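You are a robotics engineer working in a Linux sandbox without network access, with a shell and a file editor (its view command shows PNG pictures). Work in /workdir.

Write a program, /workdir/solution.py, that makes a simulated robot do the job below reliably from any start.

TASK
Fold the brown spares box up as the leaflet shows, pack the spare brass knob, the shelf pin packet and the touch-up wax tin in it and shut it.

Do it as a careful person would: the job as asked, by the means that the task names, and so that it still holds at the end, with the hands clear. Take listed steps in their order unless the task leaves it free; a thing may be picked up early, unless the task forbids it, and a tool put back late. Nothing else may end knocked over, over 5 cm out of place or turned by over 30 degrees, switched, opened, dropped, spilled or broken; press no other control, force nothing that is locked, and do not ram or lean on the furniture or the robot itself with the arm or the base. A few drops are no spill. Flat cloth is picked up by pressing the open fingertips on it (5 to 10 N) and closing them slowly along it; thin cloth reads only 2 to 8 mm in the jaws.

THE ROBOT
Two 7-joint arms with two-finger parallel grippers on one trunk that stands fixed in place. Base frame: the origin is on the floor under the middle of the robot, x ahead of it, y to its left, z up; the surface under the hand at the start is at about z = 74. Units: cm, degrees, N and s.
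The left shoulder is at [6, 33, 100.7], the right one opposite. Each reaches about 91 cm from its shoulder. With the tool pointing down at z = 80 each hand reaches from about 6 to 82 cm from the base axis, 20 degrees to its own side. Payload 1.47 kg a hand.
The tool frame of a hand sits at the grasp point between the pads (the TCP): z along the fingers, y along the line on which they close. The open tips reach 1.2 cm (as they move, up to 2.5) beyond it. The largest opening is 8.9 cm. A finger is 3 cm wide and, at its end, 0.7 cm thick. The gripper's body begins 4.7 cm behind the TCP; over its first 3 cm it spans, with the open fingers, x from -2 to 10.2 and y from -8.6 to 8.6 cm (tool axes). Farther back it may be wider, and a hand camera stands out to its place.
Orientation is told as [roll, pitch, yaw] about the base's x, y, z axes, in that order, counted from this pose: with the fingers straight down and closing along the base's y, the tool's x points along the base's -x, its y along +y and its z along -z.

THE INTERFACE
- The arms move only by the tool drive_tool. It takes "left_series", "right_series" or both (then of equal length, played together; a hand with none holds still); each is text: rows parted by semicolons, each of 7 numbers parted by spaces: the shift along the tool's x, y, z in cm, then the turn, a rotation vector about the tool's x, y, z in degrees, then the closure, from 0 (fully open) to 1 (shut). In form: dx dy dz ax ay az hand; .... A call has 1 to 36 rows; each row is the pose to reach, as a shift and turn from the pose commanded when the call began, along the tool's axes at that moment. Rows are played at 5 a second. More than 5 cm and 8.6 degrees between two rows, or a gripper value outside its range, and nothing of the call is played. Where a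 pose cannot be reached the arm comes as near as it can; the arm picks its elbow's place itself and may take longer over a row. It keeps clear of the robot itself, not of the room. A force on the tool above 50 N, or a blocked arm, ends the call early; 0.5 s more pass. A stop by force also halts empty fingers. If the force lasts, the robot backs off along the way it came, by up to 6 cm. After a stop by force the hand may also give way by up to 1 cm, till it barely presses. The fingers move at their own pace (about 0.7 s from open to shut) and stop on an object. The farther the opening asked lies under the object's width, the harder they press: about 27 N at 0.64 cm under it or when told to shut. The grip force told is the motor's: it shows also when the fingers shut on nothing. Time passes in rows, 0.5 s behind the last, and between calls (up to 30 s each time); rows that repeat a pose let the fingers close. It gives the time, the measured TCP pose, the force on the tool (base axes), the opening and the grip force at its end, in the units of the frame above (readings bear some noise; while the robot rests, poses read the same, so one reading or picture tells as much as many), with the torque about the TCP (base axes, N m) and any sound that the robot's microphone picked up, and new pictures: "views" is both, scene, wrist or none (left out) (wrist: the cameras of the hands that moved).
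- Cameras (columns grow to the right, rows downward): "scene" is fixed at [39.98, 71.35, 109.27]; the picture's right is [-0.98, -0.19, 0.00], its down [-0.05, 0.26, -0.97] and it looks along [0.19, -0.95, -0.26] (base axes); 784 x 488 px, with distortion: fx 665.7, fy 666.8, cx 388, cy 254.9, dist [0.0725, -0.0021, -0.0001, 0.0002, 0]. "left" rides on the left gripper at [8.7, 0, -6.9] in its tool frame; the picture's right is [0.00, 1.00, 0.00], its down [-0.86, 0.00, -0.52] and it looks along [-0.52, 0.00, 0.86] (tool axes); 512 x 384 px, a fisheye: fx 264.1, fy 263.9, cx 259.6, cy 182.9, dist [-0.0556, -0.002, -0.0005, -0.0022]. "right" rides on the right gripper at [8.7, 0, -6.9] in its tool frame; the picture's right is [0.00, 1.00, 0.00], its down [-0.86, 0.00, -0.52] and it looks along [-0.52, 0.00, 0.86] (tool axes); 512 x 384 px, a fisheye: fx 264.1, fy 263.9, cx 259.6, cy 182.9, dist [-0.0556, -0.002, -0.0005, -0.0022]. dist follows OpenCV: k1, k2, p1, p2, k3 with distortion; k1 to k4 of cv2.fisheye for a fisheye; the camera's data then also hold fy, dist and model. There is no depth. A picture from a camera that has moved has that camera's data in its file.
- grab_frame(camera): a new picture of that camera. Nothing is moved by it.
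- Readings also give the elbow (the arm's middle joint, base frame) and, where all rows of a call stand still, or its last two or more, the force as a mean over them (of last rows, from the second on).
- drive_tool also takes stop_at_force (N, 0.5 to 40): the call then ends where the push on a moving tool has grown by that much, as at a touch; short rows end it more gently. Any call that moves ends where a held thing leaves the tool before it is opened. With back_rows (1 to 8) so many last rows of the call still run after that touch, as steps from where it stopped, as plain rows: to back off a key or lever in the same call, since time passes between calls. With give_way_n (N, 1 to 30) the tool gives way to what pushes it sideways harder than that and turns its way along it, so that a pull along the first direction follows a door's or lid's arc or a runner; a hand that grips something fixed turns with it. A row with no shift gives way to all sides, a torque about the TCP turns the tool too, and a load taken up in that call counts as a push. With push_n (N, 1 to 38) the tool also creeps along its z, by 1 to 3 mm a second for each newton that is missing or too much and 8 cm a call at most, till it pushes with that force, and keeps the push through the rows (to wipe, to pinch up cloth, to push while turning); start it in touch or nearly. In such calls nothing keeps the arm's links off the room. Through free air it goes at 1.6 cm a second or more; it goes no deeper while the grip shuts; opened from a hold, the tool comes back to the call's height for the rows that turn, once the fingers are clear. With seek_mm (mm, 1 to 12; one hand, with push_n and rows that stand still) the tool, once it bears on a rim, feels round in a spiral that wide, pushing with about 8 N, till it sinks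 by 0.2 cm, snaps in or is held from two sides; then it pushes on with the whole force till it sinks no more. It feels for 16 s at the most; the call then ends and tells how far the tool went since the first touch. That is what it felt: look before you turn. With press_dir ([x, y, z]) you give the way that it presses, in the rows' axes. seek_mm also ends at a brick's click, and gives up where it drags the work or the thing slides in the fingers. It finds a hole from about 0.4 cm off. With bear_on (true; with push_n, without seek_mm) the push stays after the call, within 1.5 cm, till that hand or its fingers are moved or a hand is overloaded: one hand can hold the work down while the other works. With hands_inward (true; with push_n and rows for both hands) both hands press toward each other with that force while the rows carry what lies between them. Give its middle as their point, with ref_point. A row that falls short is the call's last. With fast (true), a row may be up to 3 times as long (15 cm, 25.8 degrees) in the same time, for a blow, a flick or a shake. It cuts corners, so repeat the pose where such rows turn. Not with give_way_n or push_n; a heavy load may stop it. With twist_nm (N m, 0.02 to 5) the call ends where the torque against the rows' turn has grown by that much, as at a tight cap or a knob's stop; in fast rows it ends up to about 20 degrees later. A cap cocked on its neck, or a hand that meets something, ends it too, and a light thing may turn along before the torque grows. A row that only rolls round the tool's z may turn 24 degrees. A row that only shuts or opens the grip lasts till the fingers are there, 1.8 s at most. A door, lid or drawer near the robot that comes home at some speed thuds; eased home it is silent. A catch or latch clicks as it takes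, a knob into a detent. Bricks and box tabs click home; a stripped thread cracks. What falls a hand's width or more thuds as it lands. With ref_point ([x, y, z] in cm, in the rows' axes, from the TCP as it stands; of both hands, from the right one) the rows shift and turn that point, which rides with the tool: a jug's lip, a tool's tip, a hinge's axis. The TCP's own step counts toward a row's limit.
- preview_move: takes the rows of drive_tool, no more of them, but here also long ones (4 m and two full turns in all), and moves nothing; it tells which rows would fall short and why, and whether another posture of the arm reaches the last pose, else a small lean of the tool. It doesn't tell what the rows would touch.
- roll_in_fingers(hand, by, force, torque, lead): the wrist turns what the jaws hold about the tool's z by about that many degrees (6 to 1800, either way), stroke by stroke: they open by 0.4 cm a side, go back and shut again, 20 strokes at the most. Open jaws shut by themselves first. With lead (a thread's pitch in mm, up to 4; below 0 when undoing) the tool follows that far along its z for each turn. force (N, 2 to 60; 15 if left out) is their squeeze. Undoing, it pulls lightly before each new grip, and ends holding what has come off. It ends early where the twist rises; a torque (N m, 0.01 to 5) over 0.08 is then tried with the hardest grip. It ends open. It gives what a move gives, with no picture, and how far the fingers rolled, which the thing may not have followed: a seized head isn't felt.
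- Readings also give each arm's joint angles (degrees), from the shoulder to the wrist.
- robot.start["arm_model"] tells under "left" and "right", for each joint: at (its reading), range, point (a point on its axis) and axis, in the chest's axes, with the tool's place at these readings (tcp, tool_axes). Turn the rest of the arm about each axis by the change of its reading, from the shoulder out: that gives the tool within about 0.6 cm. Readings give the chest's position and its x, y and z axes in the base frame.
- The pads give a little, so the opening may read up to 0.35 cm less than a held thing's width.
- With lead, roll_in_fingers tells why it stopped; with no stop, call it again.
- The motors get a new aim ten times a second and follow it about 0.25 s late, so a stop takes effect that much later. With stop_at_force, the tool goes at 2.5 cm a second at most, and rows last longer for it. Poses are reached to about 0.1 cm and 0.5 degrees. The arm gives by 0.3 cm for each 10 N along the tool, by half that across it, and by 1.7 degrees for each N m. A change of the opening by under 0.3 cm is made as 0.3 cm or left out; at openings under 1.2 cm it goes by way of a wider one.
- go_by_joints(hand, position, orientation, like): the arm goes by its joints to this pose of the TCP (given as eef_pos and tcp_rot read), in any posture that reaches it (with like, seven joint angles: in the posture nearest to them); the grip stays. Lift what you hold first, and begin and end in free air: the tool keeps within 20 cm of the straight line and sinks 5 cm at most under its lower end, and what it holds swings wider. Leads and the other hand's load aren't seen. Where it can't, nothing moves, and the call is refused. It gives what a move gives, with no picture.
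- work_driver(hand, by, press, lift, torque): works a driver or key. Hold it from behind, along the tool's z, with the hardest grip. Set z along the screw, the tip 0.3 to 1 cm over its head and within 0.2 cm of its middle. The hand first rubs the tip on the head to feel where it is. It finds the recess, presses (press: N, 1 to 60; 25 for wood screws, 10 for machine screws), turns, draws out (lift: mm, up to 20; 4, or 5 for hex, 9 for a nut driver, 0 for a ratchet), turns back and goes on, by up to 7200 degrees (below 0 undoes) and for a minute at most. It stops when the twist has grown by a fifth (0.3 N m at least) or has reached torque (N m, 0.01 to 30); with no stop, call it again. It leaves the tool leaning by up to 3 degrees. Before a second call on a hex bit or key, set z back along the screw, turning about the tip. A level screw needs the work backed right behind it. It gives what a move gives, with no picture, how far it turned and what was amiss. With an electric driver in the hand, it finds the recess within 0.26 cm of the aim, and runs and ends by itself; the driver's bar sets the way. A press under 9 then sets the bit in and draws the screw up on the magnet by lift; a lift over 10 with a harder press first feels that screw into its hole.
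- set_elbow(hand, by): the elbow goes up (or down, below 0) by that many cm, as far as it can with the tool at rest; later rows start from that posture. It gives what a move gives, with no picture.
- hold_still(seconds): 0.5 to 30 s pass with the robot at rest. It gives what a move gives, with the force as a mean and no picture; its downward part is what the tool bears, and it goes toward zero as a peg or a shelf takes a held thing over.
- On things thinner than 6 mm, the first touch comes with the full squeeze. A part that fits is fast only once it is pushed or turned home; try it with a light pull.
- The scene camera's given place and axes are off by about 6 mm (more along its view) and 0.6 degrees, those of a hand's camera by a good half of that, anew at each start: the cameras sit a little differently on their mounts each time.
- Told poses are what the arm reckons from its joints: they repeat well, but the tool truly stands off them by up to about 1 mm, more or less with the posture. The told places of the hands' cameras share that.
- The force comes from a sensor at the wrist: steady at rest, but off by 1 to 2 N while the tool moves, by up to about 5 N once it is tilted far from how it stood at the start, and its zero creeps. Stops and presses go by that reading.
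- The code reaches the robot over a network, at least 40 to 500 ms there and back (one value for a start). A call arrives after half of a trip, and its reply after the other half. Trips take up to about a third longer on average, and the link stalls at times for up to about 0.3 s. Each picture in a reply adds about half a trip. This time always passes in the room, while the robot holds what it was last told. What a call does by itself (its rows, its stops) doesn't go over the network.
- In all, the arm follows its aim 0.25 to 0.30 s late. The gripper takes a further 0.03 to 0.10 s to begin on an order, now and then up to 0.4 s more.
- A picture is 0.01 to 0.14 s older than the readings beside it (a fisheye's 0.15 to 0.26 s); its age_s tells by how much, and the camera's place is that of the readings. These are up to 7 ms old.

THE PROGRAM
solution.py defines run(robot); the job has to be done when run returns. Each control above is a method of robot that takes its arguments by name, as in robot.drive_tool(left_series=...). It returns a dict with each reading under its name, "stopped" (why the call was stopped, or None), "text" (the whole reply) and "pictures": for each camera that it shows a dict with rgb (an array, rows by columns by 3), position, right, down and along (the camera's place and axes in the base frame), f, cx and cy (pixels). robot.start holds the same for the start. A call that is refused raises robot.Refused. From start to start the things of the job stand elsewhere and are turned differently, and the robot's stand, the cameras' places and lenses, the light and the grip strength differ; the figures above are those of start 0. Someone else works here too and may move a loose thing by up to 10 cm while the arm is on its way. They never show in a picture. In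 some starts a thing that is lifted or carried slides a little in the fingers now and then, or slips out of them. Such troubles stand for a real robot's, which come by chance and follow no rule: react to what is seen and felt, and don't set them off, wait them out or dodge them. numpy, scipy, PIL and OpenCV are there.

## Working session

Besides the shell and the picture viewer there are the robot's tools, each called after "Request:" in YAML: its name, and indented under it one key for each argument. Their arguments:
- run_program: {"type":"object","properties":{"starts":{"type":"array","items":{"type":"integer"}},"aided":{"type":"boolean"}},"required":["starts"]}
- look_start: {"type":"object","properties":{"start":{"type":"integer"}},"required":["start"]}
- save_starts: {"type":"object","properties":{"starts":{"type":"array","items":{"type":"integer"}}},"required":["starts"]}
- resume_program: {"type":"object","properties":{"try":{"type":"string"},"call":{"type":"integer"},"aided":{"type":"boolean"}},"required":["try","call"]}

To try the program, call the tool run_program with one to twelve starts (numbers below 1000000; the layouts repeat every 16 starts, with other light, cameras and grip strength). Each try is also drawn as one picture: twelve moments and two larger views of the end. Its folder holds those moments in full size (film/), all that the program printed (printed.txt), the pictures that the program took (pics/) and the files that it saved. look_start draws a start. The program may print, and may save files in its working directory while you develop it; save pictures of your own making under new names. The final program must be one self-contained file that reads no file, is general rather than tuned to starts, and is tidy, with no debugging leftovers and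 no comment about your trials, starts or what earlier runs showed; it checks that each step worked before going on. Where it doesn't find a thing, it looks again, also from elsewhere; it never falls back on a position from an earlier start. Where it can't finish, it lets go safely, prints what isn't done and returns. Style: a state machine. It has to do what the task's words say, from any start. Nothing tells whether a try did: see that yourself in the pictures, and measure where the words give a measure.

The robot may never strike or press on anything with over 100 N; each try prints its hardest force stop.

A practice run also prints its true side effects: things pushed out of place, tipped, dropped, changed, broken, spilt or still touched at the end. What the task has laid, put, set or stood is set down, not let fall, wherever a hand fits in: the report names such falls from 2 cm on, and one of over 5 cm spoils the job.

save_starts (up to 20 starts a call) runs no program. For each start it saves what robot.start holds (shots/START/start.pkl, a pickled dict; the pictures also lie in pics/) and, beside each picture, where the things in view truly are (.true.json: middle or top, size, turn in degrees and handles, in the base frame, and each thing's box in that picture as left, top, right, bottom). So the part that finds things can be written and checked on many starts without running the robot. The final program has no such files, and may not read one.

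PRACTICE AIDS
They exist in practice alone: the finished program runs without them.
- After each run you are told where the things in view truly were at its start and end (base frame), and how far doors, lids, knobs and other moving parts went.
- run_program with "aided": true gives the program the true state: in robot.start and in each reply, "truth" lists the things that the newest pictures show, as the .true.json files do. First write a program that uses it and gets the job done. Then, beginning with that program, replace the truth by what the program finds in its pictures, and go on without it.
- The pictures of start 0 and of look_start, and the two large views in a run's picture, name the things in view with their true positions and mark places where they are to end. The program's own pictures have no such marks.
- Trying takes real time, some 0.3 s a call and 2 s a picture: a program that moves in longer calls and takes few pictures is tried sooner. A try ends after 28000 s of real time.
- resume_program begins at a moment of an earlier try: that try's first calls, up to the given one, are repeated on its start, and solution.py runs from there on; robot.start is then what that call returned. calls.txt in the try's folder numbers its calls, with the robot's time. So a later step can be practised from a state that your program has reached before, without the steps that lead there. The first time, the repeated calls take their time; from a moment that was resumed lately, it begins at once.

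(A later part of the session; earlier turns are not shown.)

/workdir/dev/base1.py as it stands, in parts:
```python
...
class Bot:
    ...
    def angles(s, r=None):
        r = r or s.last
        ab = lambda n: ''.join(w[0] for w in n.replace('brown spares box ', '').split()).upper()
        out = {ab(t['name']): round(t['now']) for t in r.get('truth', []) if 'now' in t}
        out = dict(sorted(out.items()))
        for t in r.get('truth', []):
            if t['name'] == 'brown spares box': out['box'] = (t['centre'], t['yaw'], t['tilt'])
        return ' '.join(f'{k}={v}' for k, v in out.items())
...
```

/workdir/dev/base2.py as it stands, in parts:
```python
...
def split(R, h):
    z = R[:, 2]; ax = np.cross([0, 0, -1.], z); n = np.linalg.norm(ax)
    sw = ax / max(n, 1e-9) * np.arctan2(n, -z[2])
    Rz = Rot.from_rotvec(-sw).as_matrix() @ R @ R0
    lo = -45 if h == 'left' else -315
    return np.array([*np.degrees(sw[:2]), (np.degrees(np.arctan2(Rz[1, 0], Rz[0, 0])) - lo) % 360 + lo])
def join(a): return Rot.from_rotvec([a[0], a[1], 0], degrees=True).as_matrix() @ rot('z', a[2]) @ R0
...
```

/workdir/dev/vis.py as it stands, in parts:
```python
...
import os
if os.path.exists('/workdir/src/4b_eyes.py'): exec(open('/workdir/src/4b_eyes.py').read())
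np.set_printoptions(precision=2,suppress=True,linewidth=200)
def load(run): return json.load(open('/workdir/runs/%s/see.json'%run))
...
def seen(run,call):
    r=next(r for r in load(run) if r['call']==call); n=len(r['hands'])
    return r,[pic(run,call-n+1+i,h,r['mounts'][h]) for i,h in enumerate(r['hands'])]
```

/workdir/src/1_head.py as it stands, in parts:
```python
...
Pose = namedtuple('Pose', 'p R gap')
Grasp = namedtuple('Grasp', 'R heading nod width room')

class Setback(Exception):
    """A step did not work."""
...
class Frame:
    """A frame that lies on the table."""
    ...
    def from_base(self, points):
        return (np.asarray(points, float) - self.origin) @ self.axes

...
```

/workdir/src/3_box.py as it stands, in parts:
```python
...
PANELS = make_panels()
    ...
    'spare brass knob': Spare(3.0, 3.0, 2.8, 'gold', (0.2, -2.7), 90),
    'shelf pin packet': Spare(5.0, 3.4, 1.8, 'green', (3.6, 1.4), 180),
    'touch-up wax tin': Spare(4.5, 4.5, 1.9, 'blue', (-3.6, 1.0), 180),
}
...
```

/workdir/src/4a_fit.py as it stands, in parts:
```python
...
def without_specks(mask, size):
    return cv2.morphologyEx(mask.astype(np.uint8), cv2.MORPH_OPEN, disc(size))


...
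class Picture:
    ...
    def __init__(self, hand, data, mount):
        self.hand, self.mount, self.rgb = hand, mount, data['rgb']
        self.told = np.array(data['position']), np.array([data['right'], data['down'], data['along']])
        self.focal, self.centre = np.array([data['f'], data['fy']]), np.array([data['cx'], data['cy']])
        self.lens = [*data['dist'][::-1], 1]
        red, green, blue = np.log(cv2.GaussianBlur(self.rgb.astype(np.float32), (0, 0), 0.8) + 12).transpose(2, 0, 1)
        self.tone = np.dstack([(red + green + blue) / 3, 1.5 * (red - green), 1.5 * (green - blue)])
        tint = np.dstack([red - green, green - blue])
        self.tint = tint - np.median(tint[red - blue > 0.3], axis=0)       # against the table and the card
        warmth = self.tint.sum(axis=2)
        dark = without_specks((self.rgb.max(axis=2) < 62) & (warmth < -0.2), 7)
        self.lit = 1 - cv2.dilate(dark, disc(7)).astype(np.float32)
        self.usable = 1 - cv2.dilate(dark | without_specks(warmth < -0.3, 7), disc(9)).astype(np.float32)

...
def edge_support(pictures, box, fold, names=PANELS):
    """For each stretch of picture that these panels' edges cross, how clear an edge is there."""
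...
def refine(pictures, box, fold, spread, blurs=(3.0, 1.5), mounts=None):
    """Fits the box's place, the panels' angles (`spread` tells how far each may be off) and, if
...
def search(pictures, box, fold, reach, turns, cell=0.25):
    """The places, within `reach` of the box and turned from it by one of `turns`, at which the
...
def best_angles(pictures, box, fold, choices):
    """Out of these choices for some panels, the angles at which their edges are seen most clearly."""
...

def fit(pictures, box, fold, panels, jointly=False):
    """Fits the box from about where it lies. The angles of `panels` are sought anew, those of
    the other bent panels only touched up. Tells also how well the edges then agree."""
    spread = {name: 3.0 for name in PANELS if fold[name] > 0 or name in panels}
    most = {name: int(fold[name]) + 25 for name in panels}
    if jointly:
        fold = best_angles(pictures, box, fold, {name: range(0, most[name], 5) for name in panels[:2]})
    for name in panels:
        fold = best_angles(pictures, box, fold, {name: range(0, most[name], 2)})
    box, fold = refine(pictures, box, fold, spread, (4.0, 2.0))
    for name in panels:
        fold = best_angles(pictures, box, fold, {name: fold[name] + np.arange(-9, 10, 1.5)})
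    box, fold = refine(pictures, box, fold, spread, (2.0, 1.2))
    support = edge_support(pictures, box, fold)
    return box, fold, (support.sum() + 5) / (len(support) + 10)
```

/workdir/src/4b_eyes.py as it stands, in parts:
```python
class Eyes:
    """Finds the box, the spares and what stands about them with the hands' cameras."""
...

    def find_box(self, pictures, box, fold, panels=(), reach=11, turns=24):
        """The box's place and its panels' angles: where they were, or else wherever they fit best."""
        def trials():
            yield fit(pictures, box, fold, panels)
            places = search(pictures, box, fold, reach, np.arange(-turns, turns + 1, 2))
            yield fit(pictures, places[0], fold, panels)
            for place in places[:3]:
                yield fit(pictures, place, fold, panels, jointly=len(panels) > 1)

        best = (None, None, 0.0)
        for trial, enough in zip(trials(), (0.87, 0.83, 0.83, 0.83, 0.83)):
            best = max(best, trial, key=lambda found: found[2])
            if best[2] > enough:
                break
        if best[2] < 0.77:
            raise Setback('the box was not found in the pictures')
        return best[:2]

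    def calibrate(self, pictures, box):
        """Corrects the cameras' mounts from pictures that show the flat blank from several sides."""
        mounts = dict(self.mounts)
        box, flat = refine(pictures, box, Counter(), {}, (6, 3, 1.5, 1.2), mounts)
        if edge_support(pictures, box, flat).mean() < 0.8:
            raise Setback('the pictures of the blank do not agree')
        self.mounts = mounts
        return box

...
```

```bash
cd /workdir && cp -r src dev/src_044 && python - <<'EOF'
import re
p='src/4a_fit.py'; s=open(p).read()
s=s.replace("""        dark = without_specks((self.rgb.max(axis=2) < 62) & (warmth < -0.2), 7)
""","""        dark = without_specks(self.rgb.max(axis=2) < np.where(warmth < -0.2, 62, 36), 7)
""")
i=s.index('def fit(')
s=s[:i]+'''def seek_angles(pictures, box, fold, panels, jointly=False):
    """Seeks these panels' angles anew, anywhere between flat and a little past the given ones."""
    most = {name: int(fold[name]) + 25 for name in panels}
    if jointly:
        fold = best_angles(pictures, box, fold, {name: range(0, most[name], 5) for name in panels[:2]})
    for name in panels:
        fold = best_angles(pictures, box, fold, {name: range(0, most[name], 2)})
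    return fold


def fit(pictures, box, fold, panels):
    """Fits the box, and the angles of `panels`, from about where they are."""
    spread = {name: 3.0 if name in panels else 2.0 for name in PANELS if fold[name] > 0 or name in panels}
    box, fitted = refine(pictures, box, fold, spread, (5.0, 3.5, 2.0))
    for name in panels:
        fitted = best_angles(pictures, box, fitted, {name: fitted[name] + np.arange(-9, 10, 1.5)})
    box, fitted = refine(pictures, box, fitted, spread, (2.0, 1.2))
    support = edge_support(pictures, box, fitted)
    return Fit(box, Counter({**fold, **{name: fitted[name] for name in panels}}),
               (support.sum() + 5) / (len(support) + 10), (support - 0.6).sum())
'''
open(p,'w').write(s)
p='src/1_head.py'; s=open(p).read()
s=s.replace("Grasp = namedtuple","Fit = namedtuple('Fit', 'box fold agreement score')\nGrasp = namedtuple"); open(p,'w').write(s)
p='src/4b_eyes.py'; s=open(p).read()
i,j=s.index('    def find_box'),s.index('    def calibrate')
s=s[:i]+'''    def find_box(self, pictures, box, guesses, panels=(), reach=11, turns=24, least=0.66):
        """The box's place and its panels' angles. The first guess at the angles is the likeliest;
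        the box is sought where it was, and then wherever it fits best."""
        def fits(place, jointly=False):
            sought = [seek_angles(pictures, place, guesses[0], panels, jointly)] if panels else []
            first, *others = (fit(pictures, place, fold, panels) for fold in guesses + sought)
            return [first._replace(score=first.score + 3)] + others

        found = fits(box)
        if max(trial.agreement for trial in found) < 0.87:
            for place in search(pictures, box, guesses[0], reach, np.arange(-turns, turns + 1, 2))[:3]:
                found += fits(place, jointly=len(panels) > 1)
                if max(trial.agreement for trial in found) > 0.83:
                    break
        best = max(found, key=lambda trial: trial.score)
        if best.agreement < least:
            raise Setback('the box was not found in the pictures')
        return best.box, best.fold

'''+s[j:]
open(p,'w').write(s)
EOF
cat > dev/t12.py <<'EOF'
# replays the recorded looks of a batch with the present vision
exec(open('/workdir/dev/vis.py').read())
import multiprocessing as mp
cv2.setNumThreads(1)
AB=lambda n:''.join(w[0] for w in n.split()).upper() if n!='far wing' else 'FWg'
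def one(a):
    run,call=a; r,P=seen(run,call); tb,tf=Frame(*r['box']),Counter(r['fold']); t=time.process_time()
    pf=Counter({n:v if n in r['panels'] or abs(v-tf[n])<5 else tf[n] for n,v in r['prior_fold'].items()})
    if r['state']=='fold_sides' and len(r['panels'])==2: pf.update({n:20-pf[n] for n in r['panels']})
    try: b,f=Eyes(None).find_box(P,Frame(*r['prior']),[pf],r['panels'])
    except Setback: return run,call,r['state'],np.full(3,9.),{},0
    return run,call,r['state'],np.array([*tb.from_base(b.origin)[:2],b.yaw-tb.yaw]),{AB(n):round(f[n]-tf[n]) for n in r['panels']},time.process_time()-t
J=[(os.path.basename(run),r['call']) for run in sorted(glob.glob('/workdir/runs/%s_*'%sys.argv[1])) for i,r in enumerate(load(os.path.basename(run))) if r['box'] and r['state']!='survey' and (r['panels'] or i<4) and i<30 and (len(sys.argv)<3 or r['state'] in sys.argv[2:])]
with mp.Pool(2) as p: R=p.map(one,J)
for st in dict.fromkeys(r[2] for r in R):
    S=[r for r in R if r[2]==st]; E=np.array([r[3] for r in S]); A={}
    for r in S:
        for n,v in r[4].items(): A.setdefault(n,[]).append(v)
    print(st,len(S),'mean',E.mean(0),'max',abs(E).max(0),' '.join('%s %d..%d'%(n,min(v),max(v)) for n,v in A.items()),'%.1fs'%np.mean([r[5] for r in S]))
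for r in R:
    if abs(r[3][:2]).max()>.3 or abs(r[3][2])>.8 or any(abs(v)>9 for v in r[4].values()): print(r[:5])
EOF
time OMP_NUM_THREADS=1 python dev/t12.py 044
```

```text
slide_blank 25 mean [ 0.1   0.03 -0.24] max [0.36 0.35 0.92]  0.6s
start_sides 22 mean [ 0.04 -0.06 -0.03] max [0.16 0.21 0.63] NS -5..9 FS -4..4 1.1s
fold_sides 55 mean [ 0.03 -0.09 -0.16] max [0.19 0.24 0.67] NS -9..28 FS -2..1 1.9s
fold_front_ears 18 mean [ 0.03 -0.06 -0.07] max [0.18 0.14 0.49] NFE -2..1 FFE -1..2 0.8s
fold_back_ears 18 mean [ 0.01 -0.11  0.05] max [0.19 0.26 0.5 ] NBE -2..0 FBE -2..0 0.9s
raise_front 9 mean [-0.03 -0.04 -0.14] max [0.22 0.23 0.48] FW -6..0 WT 1..11 1.3s
roll_front 9 mean [ 0.01 -0.05  0.02] max [0.17 0.17 0.33] FW -6..3 WT -1..12 1.6s
raise_back 8 mean [ 0.03 -0.    0.07] max [0.1  0.11 0.42] BW 0..2 L -3..1 1.4s
crease_wings 16 mean [0.02 0.03 0.  ] max [0.14 0.13 0.36] FWg -6..2 NW -6..8 0.9s
crease_flap 8 mean [ 0.03 -0.01 -0.1 ] max [0.13 0.08 0.53] LF -1..1 0.9s
close_wings 11 mean [ 0.04 -0.01 -0.16] max [0.18 0.22 0.51] BW 0..2 L -3..1 1.6s
tuck_flap 3 mean [-0.03 -0.06 -0.17] max [0.08 0.14 0.42] L -2..0 1.4s
('044_start16', 9, 'slide_blank', array([ 0.27, -0.23, -0.92]), {})
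('044_start16', 22, 'slide_blank', array([ 0.2 , -0.28, -0.81]), {})
('044_start16', 157, 'raise_front', array([ 0.02, -0.13, -0.23]), {'FW': -5, 'WT': 11})
('044_start18', 76, 'fold_sides', array([ 0.07, -0.11, -0.23]), {'NS': 21})
('044_start18', 102, 'fold_sides', array([ 0.06, -0.13, -0.12]), {'NS': 15})
('044_start18', 128, 'fold_sides', array([ 0.02, -0.1 , -0.27]), {'NS': 18})
('044_start18', 154, 'fold_sides', array([ 0.02, -0.16, -0.08]), {'NS': 18})
('044_start18', 180, 'fold_sides', array([ 0.06, -0.07, -0.33]), {'NS': 24})
('044_start20', 21, 'slide_blank', array([ 0.14,  0.31, -0.39]), {})
('044_start23', 9, 'slide_blank', array([0.36, 0.08, 0.04]), {})
('044_start23', 182, 'raise_front', array([ 0.01,  0.06, -0.15]), {'FW': -6, 'WT': 10})
('044_start23', 197, 'roll_front', array([-0.13,  0.07,  0.33]), {'FW': -4, 'WT': 10})
('044_start25', 155, 'raise_front', array([-0.22, -0.23, -0.15]), {'FW': -3, 'WT': 10})
('044_start26', 171, 'roll_front', array([-0.06, -0.14,  0.05]), {'FW': -4, 'WT': 11})
('044_start27', 21, 'slide_blank', array([ 0.07,  0.35, -0.69]), {})
('044_start27', 197, 'roll_front', array([-0.03, -0.17, -0.03]), {'FW': -5, 'WT': 10})
('044_start28', 21, 'slide_blank', array([-0.08, -0.2 , -0.82]), {})
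('044_start28', 74, 'fold_sides', array([ 0.02, -0.11, -0.47]), {'NS': 12})
('044_start29', 22, 'slide_blank', array([0.32, 0.09, 0.64]), {})
('044_start29', 75, 'fold_sides', array([ 0.09, -0.13, -0.36]), {'NS': 26})
('044_start29', 101, 'fold_sides', array([ 0.1 , -0.17, -0.4 ]), {'NS': 27})
('044_start29', 127, 'fold_sides', array([ 0.08, -0.15, -0.26]), {'NS': 25})
('044_start29', 144, 'fold_sides', array([ 0.09, -0.1 , -0.38]), {'NS': 26, 'FS': 0})
('044_start29', 153, 'fold_sides', array([ 0.04, -0.12, -0.47]), {'NS': 26})
('044_start29', 179, 'fold_sides', array([ 0.08, -0.14, -0.42]), {'NS': 28})
('044_start30', 78, 'fold_sides', array([-0.19, -0.22, -0.13]), {'NS': 17})
('044_start30', 201, 'roll_front', array([-0.1 , -0.  ,  0.22]), {'FW': -6, 'WT': 12})
real	2m29.368s
user	4m23.961s
sys	0m2.439s
```

```bash
cd /workdir && for s in 20 23 25 26 27 28 30; do echo "### $s"; sed -n '/== pack/,/== close_wings/p' runs/044_start$s/log.txt | grep -v '^   q\|^==\|  see' | sed 's/spare brass //; s/shelf pin //; s/touch-up wax //; s/drive_tool ..stopped in row//; s/(left hand): the force on.*/touch/' | cut -c1-100 | paste -sd' ' | fold -w 2000; done
```

```text
### 20
found knob [64.5 25.1 90] | true (64.60 25.10 75.80) 132.00  pick knob [64.7 25.1 51] (30 0 3.00 0.84) | true (64.60 25.10 75.80) 132.00  grip 0.55 3.01 25.70 (-0.60 0.10 0.30)     >> 263  14 touch set (0.07 -2.65 0.43) (-0.70 -0.40 0.40) 2.97  found knob [50.8 -11.4 90] | true (50.80 -11.40 75.70) 18.00  found packet [58.8 20.0 138] | true (58.80 19.90 75.30) 138.00  pick packet [58.8 20.0 138] (318.01 0 3.40 2.21) | true (58.80 19.90 75.30) 138.00  grip 0.55 3.36 27.30 (0.00 0.30 0.60)  set (3.76 1.42 0.48) (-0.30 0.30 2.40) 3.36  found packet [47.1 -15.3 180] | true (47.10 -15.40 75.20) 180.00  found tin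 [53.2 14.8 90] | true (53.00 14.70 75.30) 132.00  pick tin [52.8 15.0 90] (310 0 4.50 0.65) | true (53.00 14.70 75.30) 132.00  grip 0.55 4.48 27.70 (0.00 0.10 0.10)     >> 295  14 touch set (-3.72 1.07 0.45) (0.50 -0.10 0.50) 4.48  found tin [54.6 -14.9 135] | true (54.90 -15.00 75.20) -178.00 
### 23
found knob [76.2 29.1 180] | true (76.00 29.00 75.80) 126.00  pick knob [76.1 28.9 90] (310 12 3.00 0.97) | true (76.00 29.00 75.80) 126.00  grip 0.86 3.00 28.00 (-1.32 -0.33 1.40)     >> 289  7 touch set (0.25 -13.54 0.67) (-0.19 0.21 0.10) 2.96  found knob [49.9 6.7 180] | true (49.70 6.90 75.40) 129.00  found knob [49.9 6.7 180] | true (49.70 6.90 75.40) 129.00  pick knob [49.8 6.6 90] (280 0 3.00 3.70) | true (49.70 6.90 75.40) 129.00  grip 0.55 3.04 27.80 (0.30 0.09 -0.10)     >> 304  14 touch set (0.25 -2.67 0.77) (0.11 0.19 0.40) 3.04  found knob [50.3 -3.9 135] | true (50.30 -3.70 75.70) 123.00  found packet [69.7 24.3 132] | true (69.70 24.50 75.30) 132.00  pick packet [69.7 24.3 133] (311.82 0 3.40 2.22) | true (69.70 24.50 75.30) 132.00  grip 0.55 3.32 28.30 (0.09 -0.11 -0.10)     >> 320  14 touch set (3.52 1.50 0.43) (0.10 0.09 0.20) 3.32  found packet [47.4 -8.4 3] | true (47.30 -8.30 75.20) -177.00  found tin [63.3 19.8 90] | true (63.40 19.90 75.30) 126.00  pick tin [63.6 20.1 117] (220 0 4.50 0.67) | true (63.40 19.90 75.30) 126.00  grip 0.55 4.48 28.20 (-0.29 0.11 1.40)     >> 336  14 touch set (-3.53 1.01 0.39) (-0.50 -0.08 0.10) 4.48  found tin [54.5 -7.5 135] | true (54.60 -7.40 75.20) -92.00 
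### 25
found knob [72.6 30.2 153] | true (72.80 30.00 75.80) -114.00  pick knob [72.5 29.9 180] (340 0 3.00 0.79) | true (72.80 30.00 75.80) -114.00  grip 0.55 3.07 27.70 (0.30 0.11 0.30)     >> 262  14 touch set (0.11 -2.67 0.42) (0.10 0.10 0.40) 3.07  found knob [56.3 -2.4 90] | true (56.30 -2.40 75.70) 175.00  found packet [79.8 27.0 72] | true (80.00 26.90 75.30) -108.00  pick packet [79.7 26.9 72] (341.57 12 5.00 0.56) | true (80.00 26.90 75.30) -108.00  grip 0.86 4.92 27.50 (-0.20 -0.00 0.00)     >> 278  7 touch set (3.53 -13.45 0.38) (-0.09 -0.30 0.20) 4.92  found packet [53.4 8.6 72] | true (53.40 8.60 74.90) -108.00  found packet [53.3 8.6 72] | true (53.40 8.60 74.90) -108.00  pick packet [53.3 8.3 71] (251.57 0 3.40 2.88) | true (53.40 8.60 74.90) -108.00  grip 0.55 3.36 25.10 (-0.11 0.40 0.10)     >> 293  14 touch set (3.57 1.52 0.76) (-0.51 0.19 0.70) 3.36  found packet [52.4 -6.3 178] | true (52.60 -6.30 75.20) -2.00  found tin [86.9 23.7 90] | true (87.10 23.70 75.30) -114.00  pick tin [86.9 23.6 90] (340 36 4.50 0.80) | true (87.10 23.70 75.30) -114.00  grip 1.43 4.49 27.80 (0.10 0.00 0.00)     >> 309  7 touch set (-3.71 -13.41 1.04) (0.09 0.20 0.50) 4.49  found tin [60.3 8.5 90] | true (60.60 8.40 74.90) -114.00  found tin [60.4 8.6 180] | true (60.60 8.40 74.90) -114.00  pick tin [60.4 8.5 180] (300 0 4.50 2.00) | true (60.60 8.40 74.90) -114.00  grip 0.55 4.44 28.00 (0.10 -0.10 0.80)     >> 324  14 touch set (-3.75 0.99 0.88) (0.10 -0.20 0.80) 4.44  found tin [59.8 -5.7 90] | true (60.30 -5.80 75.20) -56.00 
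### 26
found knob [44.3 35.5 135] | true (44.40 35.40 75.80) 177.00  pick knob [44.5 35.8 90] (300 0 3.00 0.79) | true (44.40 35.40 75.80) 177.00  grip 0.55 3.08 28.20 (-0.10 0.10 -0.20)     >> 264  14 touch set (0.16 -2.73 0.36) (0.00 0.00 0.30) 3.08  found knob [50.0 -4.7 90] | true (50.00 -5.00 75.70) 148.00  found packet [43.7 27.8 3] | true (44.00 27.60 75.30) -177.00  pick packet [43.9 27.8 2] (3.01 0 3.40 2.34) | true (44.00 27.60 75.30) -177.00  grip 0.55 3.32 28.20 (-0.09 0.40 0.90)     >> 280  14 touch set (3.50 1.41 0.45) (-0.20 -0.20 0.40) 3.32  found packet [46.8 -8.7 180] | true (46.90 -8.90 75.20) -179.00  found tin [43.3 20.1 90] | true (43.60 19.80 75.30) 177.00  pick tin [43.7 20.2 180] (270 0 4.50 0.60) | true (43.60 19.80 75.30) 177.00  grip 0.55 4.48 28.50 (-0.10 0.00 0.30)  set (-3.49 1.11 0.38) (-1.00 0.02 2.00) 4.48  found tin [53.7 -8.3 135] | true (54.00 -8.40 75.20) -91.00 
### 27
found knob [62.3 8.8 153] | true (62.20 8.70 75.80) 1.00  pick knob [62.2 9.0 117] (300 0 3.00 1.09) | true (62.20 8.70 75.80) 1.00  grip 0.55 3.04 21.20 (0.26 -0.78 0.60)     >> 290  14 touch set (0.14 -2.72 0.43) (-0.13 -1.01 0.60) 3.04  found knob [51.1 -13.0 90] | true (51.00 -13.00 75.70) -31.00  found packet [62.0 16.9 6] | true (62.00 16.50 75.30) 7.00  pick packet [62.0 16.8 7] (5.91 0 3.40 2.04) | true (62.00 16.50 75.30) 7.00  grip 0.55 3.35 22.90 (0.29 0.12 0.00)  set (3.69 1.33 0.36) (0.50 0.04 2.10) 3.35  found packet [47.3 -16.3 176] | true (47.20 -16.60 75.20) -4.00  found tin [62.0 24.8 90] | true (61.90 24.30 75.30) 1.00  pick tin [62.2 24.7 135] (270 0 4.50 0.77) | true (61.90 24.30 75.30) 1.00  grip 0.55 4.50 22.90 (-0.11 0.09 0.40)  set (-3.47 1.02 0.35) (0.32 -0.28 2.20) 4.50  found tin [54.5 -16.4 45] | true (54.70 -16.80 75.20) 87.00 
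### 28
found knob [46.3 11.5 135] | true (46.40 11.50 75.80) -58.00  pick knob [46.3 11.7 90] (300 0 3.00 0.96) | true (46.40 11.50 75.80) -58.00  grip 0.55 2.94 27.80 (0.12 -0.19 0.20)     >> 291  14 touch set (0.14 -2.74 0.48) (-0.31 0.07 0.40) 2.94  found knob [52.6 -15.0 90] | true (52.60 -15.00 75.70) -95.00  found packet [53.0 15.7 127] | true (53.10 15.60 75.30) -52.00  pick packet [53.0 15.6 128] (306.87 0 3.40 2.12) | true (53.10 15.60 75.30) -52.00  grip 0.55 3.33 27.80 (-0.27 0.67 0.40)  set (3.59 1.44 0.44) (0.14 -0.39 2.90) 3.33  found packet [48.9 -18.7 174] | true (48.80 -18.60 75.20) -6.00  found tin [59.4 19.5 180] | true (59.70 19.70 75.30) -58.00  pick tin [59.5 19.9 180] (300 0 4.50 0.74) | true (59.70 19.70 75.30) -58.00  grip 0.55 4.48 28.00 (0.19 0.12 0.50)     >> 323  14 touch set (-3.54 1.00 0.40) (0.42 -0.16 1.00) 4.48     >> 326 drive_tool ['left hand out of reach, approached as far as the arm can: row 2 (row 2: the a found tin [55.9 -18.9 45] | true (56.10 -19.10 75.20) -5.00 
### 30
found knob [55.9 39.4 90] | true (55.70 39.30 75.80) -165.00  pick knob [55.6 39.6 180] (330 0 3.00 0.74) | true (55.70 39.30 75.80) -165.00  grip 0.55 3.04 25.90 (0.24 0.59 0.10)     >> 293  14 touch set (0.01 -2.66 0.40) (0.11 0.09 0.50) 2.96  found knob [50.0 -3.3 117] | true (50.10 -3.40 75.70) 130.00  found packet [57.6 32.2 21] | true (57.70 31.80 75.30) -159.00  pick packet [57.6 32.0 21] (20.56 0 3.40 2.11) | true (57.70 31.80 75.30) -159.00  grip 0.55 3.32 28.00 (0.03 0.40 0.60)     >> 309  14 touch set (3.36 1.47 0.47) (-0.20 0.01 0.30) 3.32  found packet [46.9 -7.2 4] | true (47.00 -7.40 75.20) -175.00  found tin [59.8 24.5 180] | true (59.80 24.30 75.30) -165.00  pick tin [59.8 24.6 90] (290 0 4.50 0.80) | true (59.80 24.30 75.30) -165.00  grip 0.55 4.48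 28.50 (-0.12 -0.29 0.80)  set (-3.47 0.99 0.43) (0.48 -0.24 1.90) 4.48  found tin [53.8 -6.3 90] | true (54.20 -6.40 75.20) -91.00 
```

```bash
cd /workdir && wc -l src/*.py dev/*.py && cat src/1_head.py src/2_arms.py
```

```text
   107 src/1_head.py
   137 src/2_arms.py
   107 src/3_box.py
   258 src/4a_fit.py
   104 src/4b_eyes.py
   855 src/5_job.py
   671 dev/5_job_v1.py
    25 dev/base0.py
   102 dev/base1.py
   112 dev/base2.py
    37 dev/cam.py
    76 dev/dry.py
    77 dev/hooks.py
    28 dev/kin.py
   159 dev/steps.py
   159 dev/steps_v1.py
    15 dev/t.py
    28 dev/t10.py
     9 dev/t11.py
    21 dev/t12.py
    27 dev/t2.py
    21 dev/t3.py
     8 dev/t4.py
    17 dev/t5.py
     9 dev/t6.py
    23 dev/t7.py
    21 dev/t8.py
     9 dev/t9.py
    23 dev/top.py
    61 dev/truth_eyes.py
    30 dev/vis.py
     2 dev/x.py
  3338 total
"""Folds the spares box as its leaflet shows, packs the three spares in it and shuts it.

Units are cm, degrees and N. Most poses are given in the box frame: its origin lies on the
table under the middle of the box's floor, X points to the near side wall, Y to the lid, Z up.
"""
from collections import Counter, namedtuple
from contextlib import suppress
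from itertools import product

import cv2
import numpy as np
from scipy.ndimage import maximum_filter
from scipy.spatial.transform import Rotation

HANDS = ('left', 'right')
X, Y, Z = np.eye(3)
TOOL_DOWN = np.diag([-1.0, 1.0, -1.0])
OPEN = 8.88
FINGER_HALF = 1.5       # half a finger's width
SHUT_HALF = 0.53        # half the thickness of the two shut fingertips
SHOULDER = {'left': np.array([6, 33, 100.7]), 'right': np.array([6, -33, 100.7])}
TABLE_Z = 74.0

Pose = namedtuple('Pose', 'p R gap')
Fit = namedtuple('Fit', 'box fold agreement score')
Grasp = namedtuple('Grasp', 'R heading nod width room')


class Setback(Exception):
    """A step did not work."""


# ---------------------------------------------------------------- geometry

def cos(a):
    return np.cos(np.radians(a))


def sin(a):
    return np.sin(np.radians(a))


def unit(v):
    return np.asarray(v, float) / np.linalg.norm(v)


def turn(axis, angle):
    """Rotation matrix about a unit axis."""
    k = np.cross(np.eye(3), axis)
    return np.eye(3) + sin(angle) * k + (1 - cos(angle)) * k @ k


def angle_between(a, b):
    return np.degrees(np.arccos(np.clip((np.trace(a.T @ b) - 1) / 2, -1, 1)))


def wrap(angle, period=360):
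    return (angle + period / 2) % period - period / 2


def attitude(yaw=0, lean=0, nod=0):
    """Tool axes with the fingers down and the camera at `yaw` from X; the hand then leans
    toward -Y by `lean` and toward X by `nod`."""
    return turn(Y, nod) @ turn(X, lean) @ turn(Z, yaw + 180) @ TOOL_DOWN


def tool_axes(x, z):
    return np.column_stack([x, np.cross(z, x), z])


def finger_toward(R, direction):
    """Which finger (+1 or -1 along the tool's y) lies toward a direction."""
    return 1 if R[:, 1] @ direction > 0 else -1


def tip_length(gap):
    """How far the fingertips reach beyond the TCP; they swing forward as they shut."""
    return np.sqrt(5.5 ** 2 - (3.5465 - (OPEN - gap) / 2) ** 2) - 3.0039


def wrist_reach(hand, tcp, R):
    """How far the arm's wrist joint is from its shoulder with the tool in this pose."""
    flange = tcp - 24.6 * R[:, 2] - SHOULDER[hand]
    along = flange @ R[:, 2]
    return np.hypot(along, np.linalg.norm(flange - along * R[:, 2]) - 7.6)


class Frame:
    """A frame that lies on the table."""

    def __init__(self, x, y, yaw):
        self.x, self.y, self.yaw = x, y, yaw
        self.origin = np.array([x, y, TABLE_Z])
        self.axes = turn(Z, yaw)

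    def to_base(self, points):
        return self.origin + np.asarray(points, float) @ self.axes.T

    def from_base(self, points):
        return (np.asarray(points, float) - self.origin) @ self.axes

    def pose(self, tip, R, gap=0, finger=0, dx=0, dy=0):
        """The tool pose that puts a point of the fingertips at `tip`: the middle between them,
        or the inner face of one finger, shifted by dx and dy along the tool's axes."""
        R = self.axes @ R
        return Pose(self.to_base(tip) - R @ [dx, finger * gap / 2 + dy, tip_length(gap)], R, gap)


# ---------------------------------------------------------------- the arms

class Arms:
    """Turns lists of poses into drive_tool rows, and keeps track of what was commanded."""

    LOWEST_YAW = {'left': -45, 'right': -315}       # each wrist turns one round from here
    GIVE = np.array([0.018, 0.018, 0.035])          # cm per N along the tool's axes

    def __init__(self, robot):
        self.robot = robot
        self.reply = robot.start
        self.aim = {hand: self.measured(hand) for hand in HANDS}
        self.zero = {hand: np.zeros(3) for hand in HANDS}
        self.clicks = 0

    def measured(self, hand):
        R = Rotation.from_euler('xyz', self.reply[hand + '_tcp_rot'], degrees=True).as_matrix()
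        return Pose(np.array(self.reply[hand + '_eef_pos']), R @ TOOL_DOWN,
                    self.reply[hand + '_finger_gap'])

    def force(self, hand):
        return np.array(self.reply[hand + '_ft_force']) - self.zero[hand]

    def tip(self, hand, finger=0, dx=0):
        p, R, gap = self.measured(hand)
        return p + R @ [dx, finger * gap / 2, tip_length(gap)]

    def shifted(self, hand, by, gap=None):
        p, R, held = self.aim[hand]
        return Pose(p + by, R, held if gap is None else gap)

    def swing_and_yaw(self, hand, R):
        """Splits an attitude into the tool's tilt and its yaw within the wrist's range."""
        axis = np.cross(-Z, R[:, 2])
        size = np.linalg.norm(axis)
        swing = axis / max(size, 1e-9) * np.arctan2(size, -R[2, 2])
        flat = Rotation.from_rotvec(-swing).as_matrix() @ R @ TOOL_DOWN
        yaw, low = np.degrees(np.arctan2(flat[1, 0], flat[0, 0])), self.LOWEST_YAW[hand]
        return np.array([*np.degrees(swing[:2]), (yaw - low) % 360 + low])

    def rows(self, hand, way, step, turn_step):
        """Fills in the poses between those of a way."""
        def attitude_of(a):
            swing = Rotation.from_rotvec([a[0], a[1], 0], degrees=True).as_matrix()
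            return swing @ turn(Z, a[2]) @ TOOL_DOWN

        rows, last = [], self.aim[hand]
        for pose in [way] if isinstance(way, Pose) else way:
            a, b = self.swing_and_yaw(hand, last.R), self.swing_and_yaw(hand, pose.R)
            spin = np.linalg.norm((b - a)[:2]) + abs((b - a)[2])
            n = int(max(1, np.ceil(np.linalg.norm(pose.p - last.p) / step), np.ceil(spin / turn_step)))
            rows += [Pose(last.p + t * (pose.p - last.p), attitude_of(a + t * (b - a)),
                          last.gap + t * (pose.gap - last.gap)) for t in np.arange(1, n + 1) / n]
            last = pose
        return rows

    def series(self, hand, rows):
        p0, R0, _ = self.aim[hand]
        closure = lambda gap: np.interp(gap, [0, 0.8, 2.21, 4.4, 6.69, OPEN], [1, 0.9, 0.75, 0.5, 0.25, 0])
        numbers = ([*R0.T @ (p - p0), *Rotation.from_matrix(R0.T @ R).as_rotvec(degrees=True), closure(gap)]
                   for p, R, gap in rows)
        return ';'.join(' '.join(f'{v:.4f}' for v in row) for row in numbers)

    def take(self, reply):
        self.reply = reply
        self.clicks += reply['text'].count('click')

    def drive(self, ways, step=3.5, turn_step=8.0, carrying=False, **options):
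        """Plays a way (a pose or a list of poses) for each hand named; tells why it was stopped.
        Card that slides off a finger stops a call like a lost load, and then the way goes on."""
        ways = {hand: self.rows(hand, way, step, turn_step) for hand, way in ways.items()}
        count = max(map(len, ways.values()))
        ways = {hand: rows + rows[-1:] * (count - len(rows)) for hand, rows in ways.items()}
        first = 0
        while first < count:
            end = min(count, first + 36)
            while any(angle_between(self.aim[hand].R, pose.R) > 165
                      for hand in ways for pose in ways[hand][first:end]):
                end -= 1
            series = {hand + '_series': self.series(hand, ways[hand][first:end]) for hand in ways}
            self.take(self.robot.drive_tool(**series, views='none', **options))
            stopped = self.reply['stopped']
            for hand in ways:
                last = ways[hand][end - 1]
                self.aim[hand] = self.measured(hand)._replace(gap=last.gap) if stopped else last
            if stopped and 'left the tool' in stopped and not carrying:
                first += max(1, int(stopped.split('row ')[1].split()[0].strip(':,')) - 1)
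            elif stopped:
                return stopped
            else:
                first = end
        return None

    def work(self, ways, **options):
        """A move in touch with the card, which has to run to its end."""
        stopped = self.drive(ways, **options)
        if stopped:
            raise Setback(f'a move was stopped: {stopped}')

    def travel(self, ways, **options):
        """A move that ends in free air, where the aim and the force's zero are taken anew."""
        self.work(ways, **options)
        for hand in ways:
            self.settle(hand)

    def settle(self, hand):
        self.aim[hand] = self.measured(hand)._replace(gap=self.aim[hand].gap)
        self.zero[hand] = np.array(self.reply[hand + '_ft_force'])

    def press(self, hand, direction, force, way=None, rows=5, **options):
        """Keeps up a push along a direction, on the spot or along a way."""
        aim = self.aim[hand]
        self.work({hand: way or [aim] * rows}, push_n=force,
                  press_dir=list(aim.R.T @ unit(direction)), **options)
        p, R, _ = self.measured(hand)
        self.aim[hand] = self.aim[hand]._replace(p=p - R @ (self.GIVE * (R.T @ self.force(hand))))

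    def bear_down(self, hand, force):
        """Leaves a hand pressing straight down, without the side force that its give brings."""
        self.press(hand, -Z, 0.4 * force, bear_on=True)
        for gain in (0.068, 0.045):
            relief = self.shifted(hand, gain * self.force(hand) * [1, 1, 0])
            self.press(hand, -Z, force, [relief] * 5, bear_on=True)

    def rise(self, hand, height, gap=None):
        lift = max(0.1, TABLE_Z + height - self.tip(hand)[2])
        self.travel({hand: self.shifted(hand, lift * Z, gap)})

    def repose(self, hand, pose, like):
        rpy = Rotation.from_matrix(pose.R @ TOOL_DOWN).as_euler('xyz', degrees=True)
        self.take(self.robot.go_by_joints(hand=hand, position=pose.p.tolist(), orientation=rpy.tolist(), like=like))
        self.settle(hand)

    def wait(self, seconds):
        self.take(self.robot.hold_still(seconds=seconds))
```

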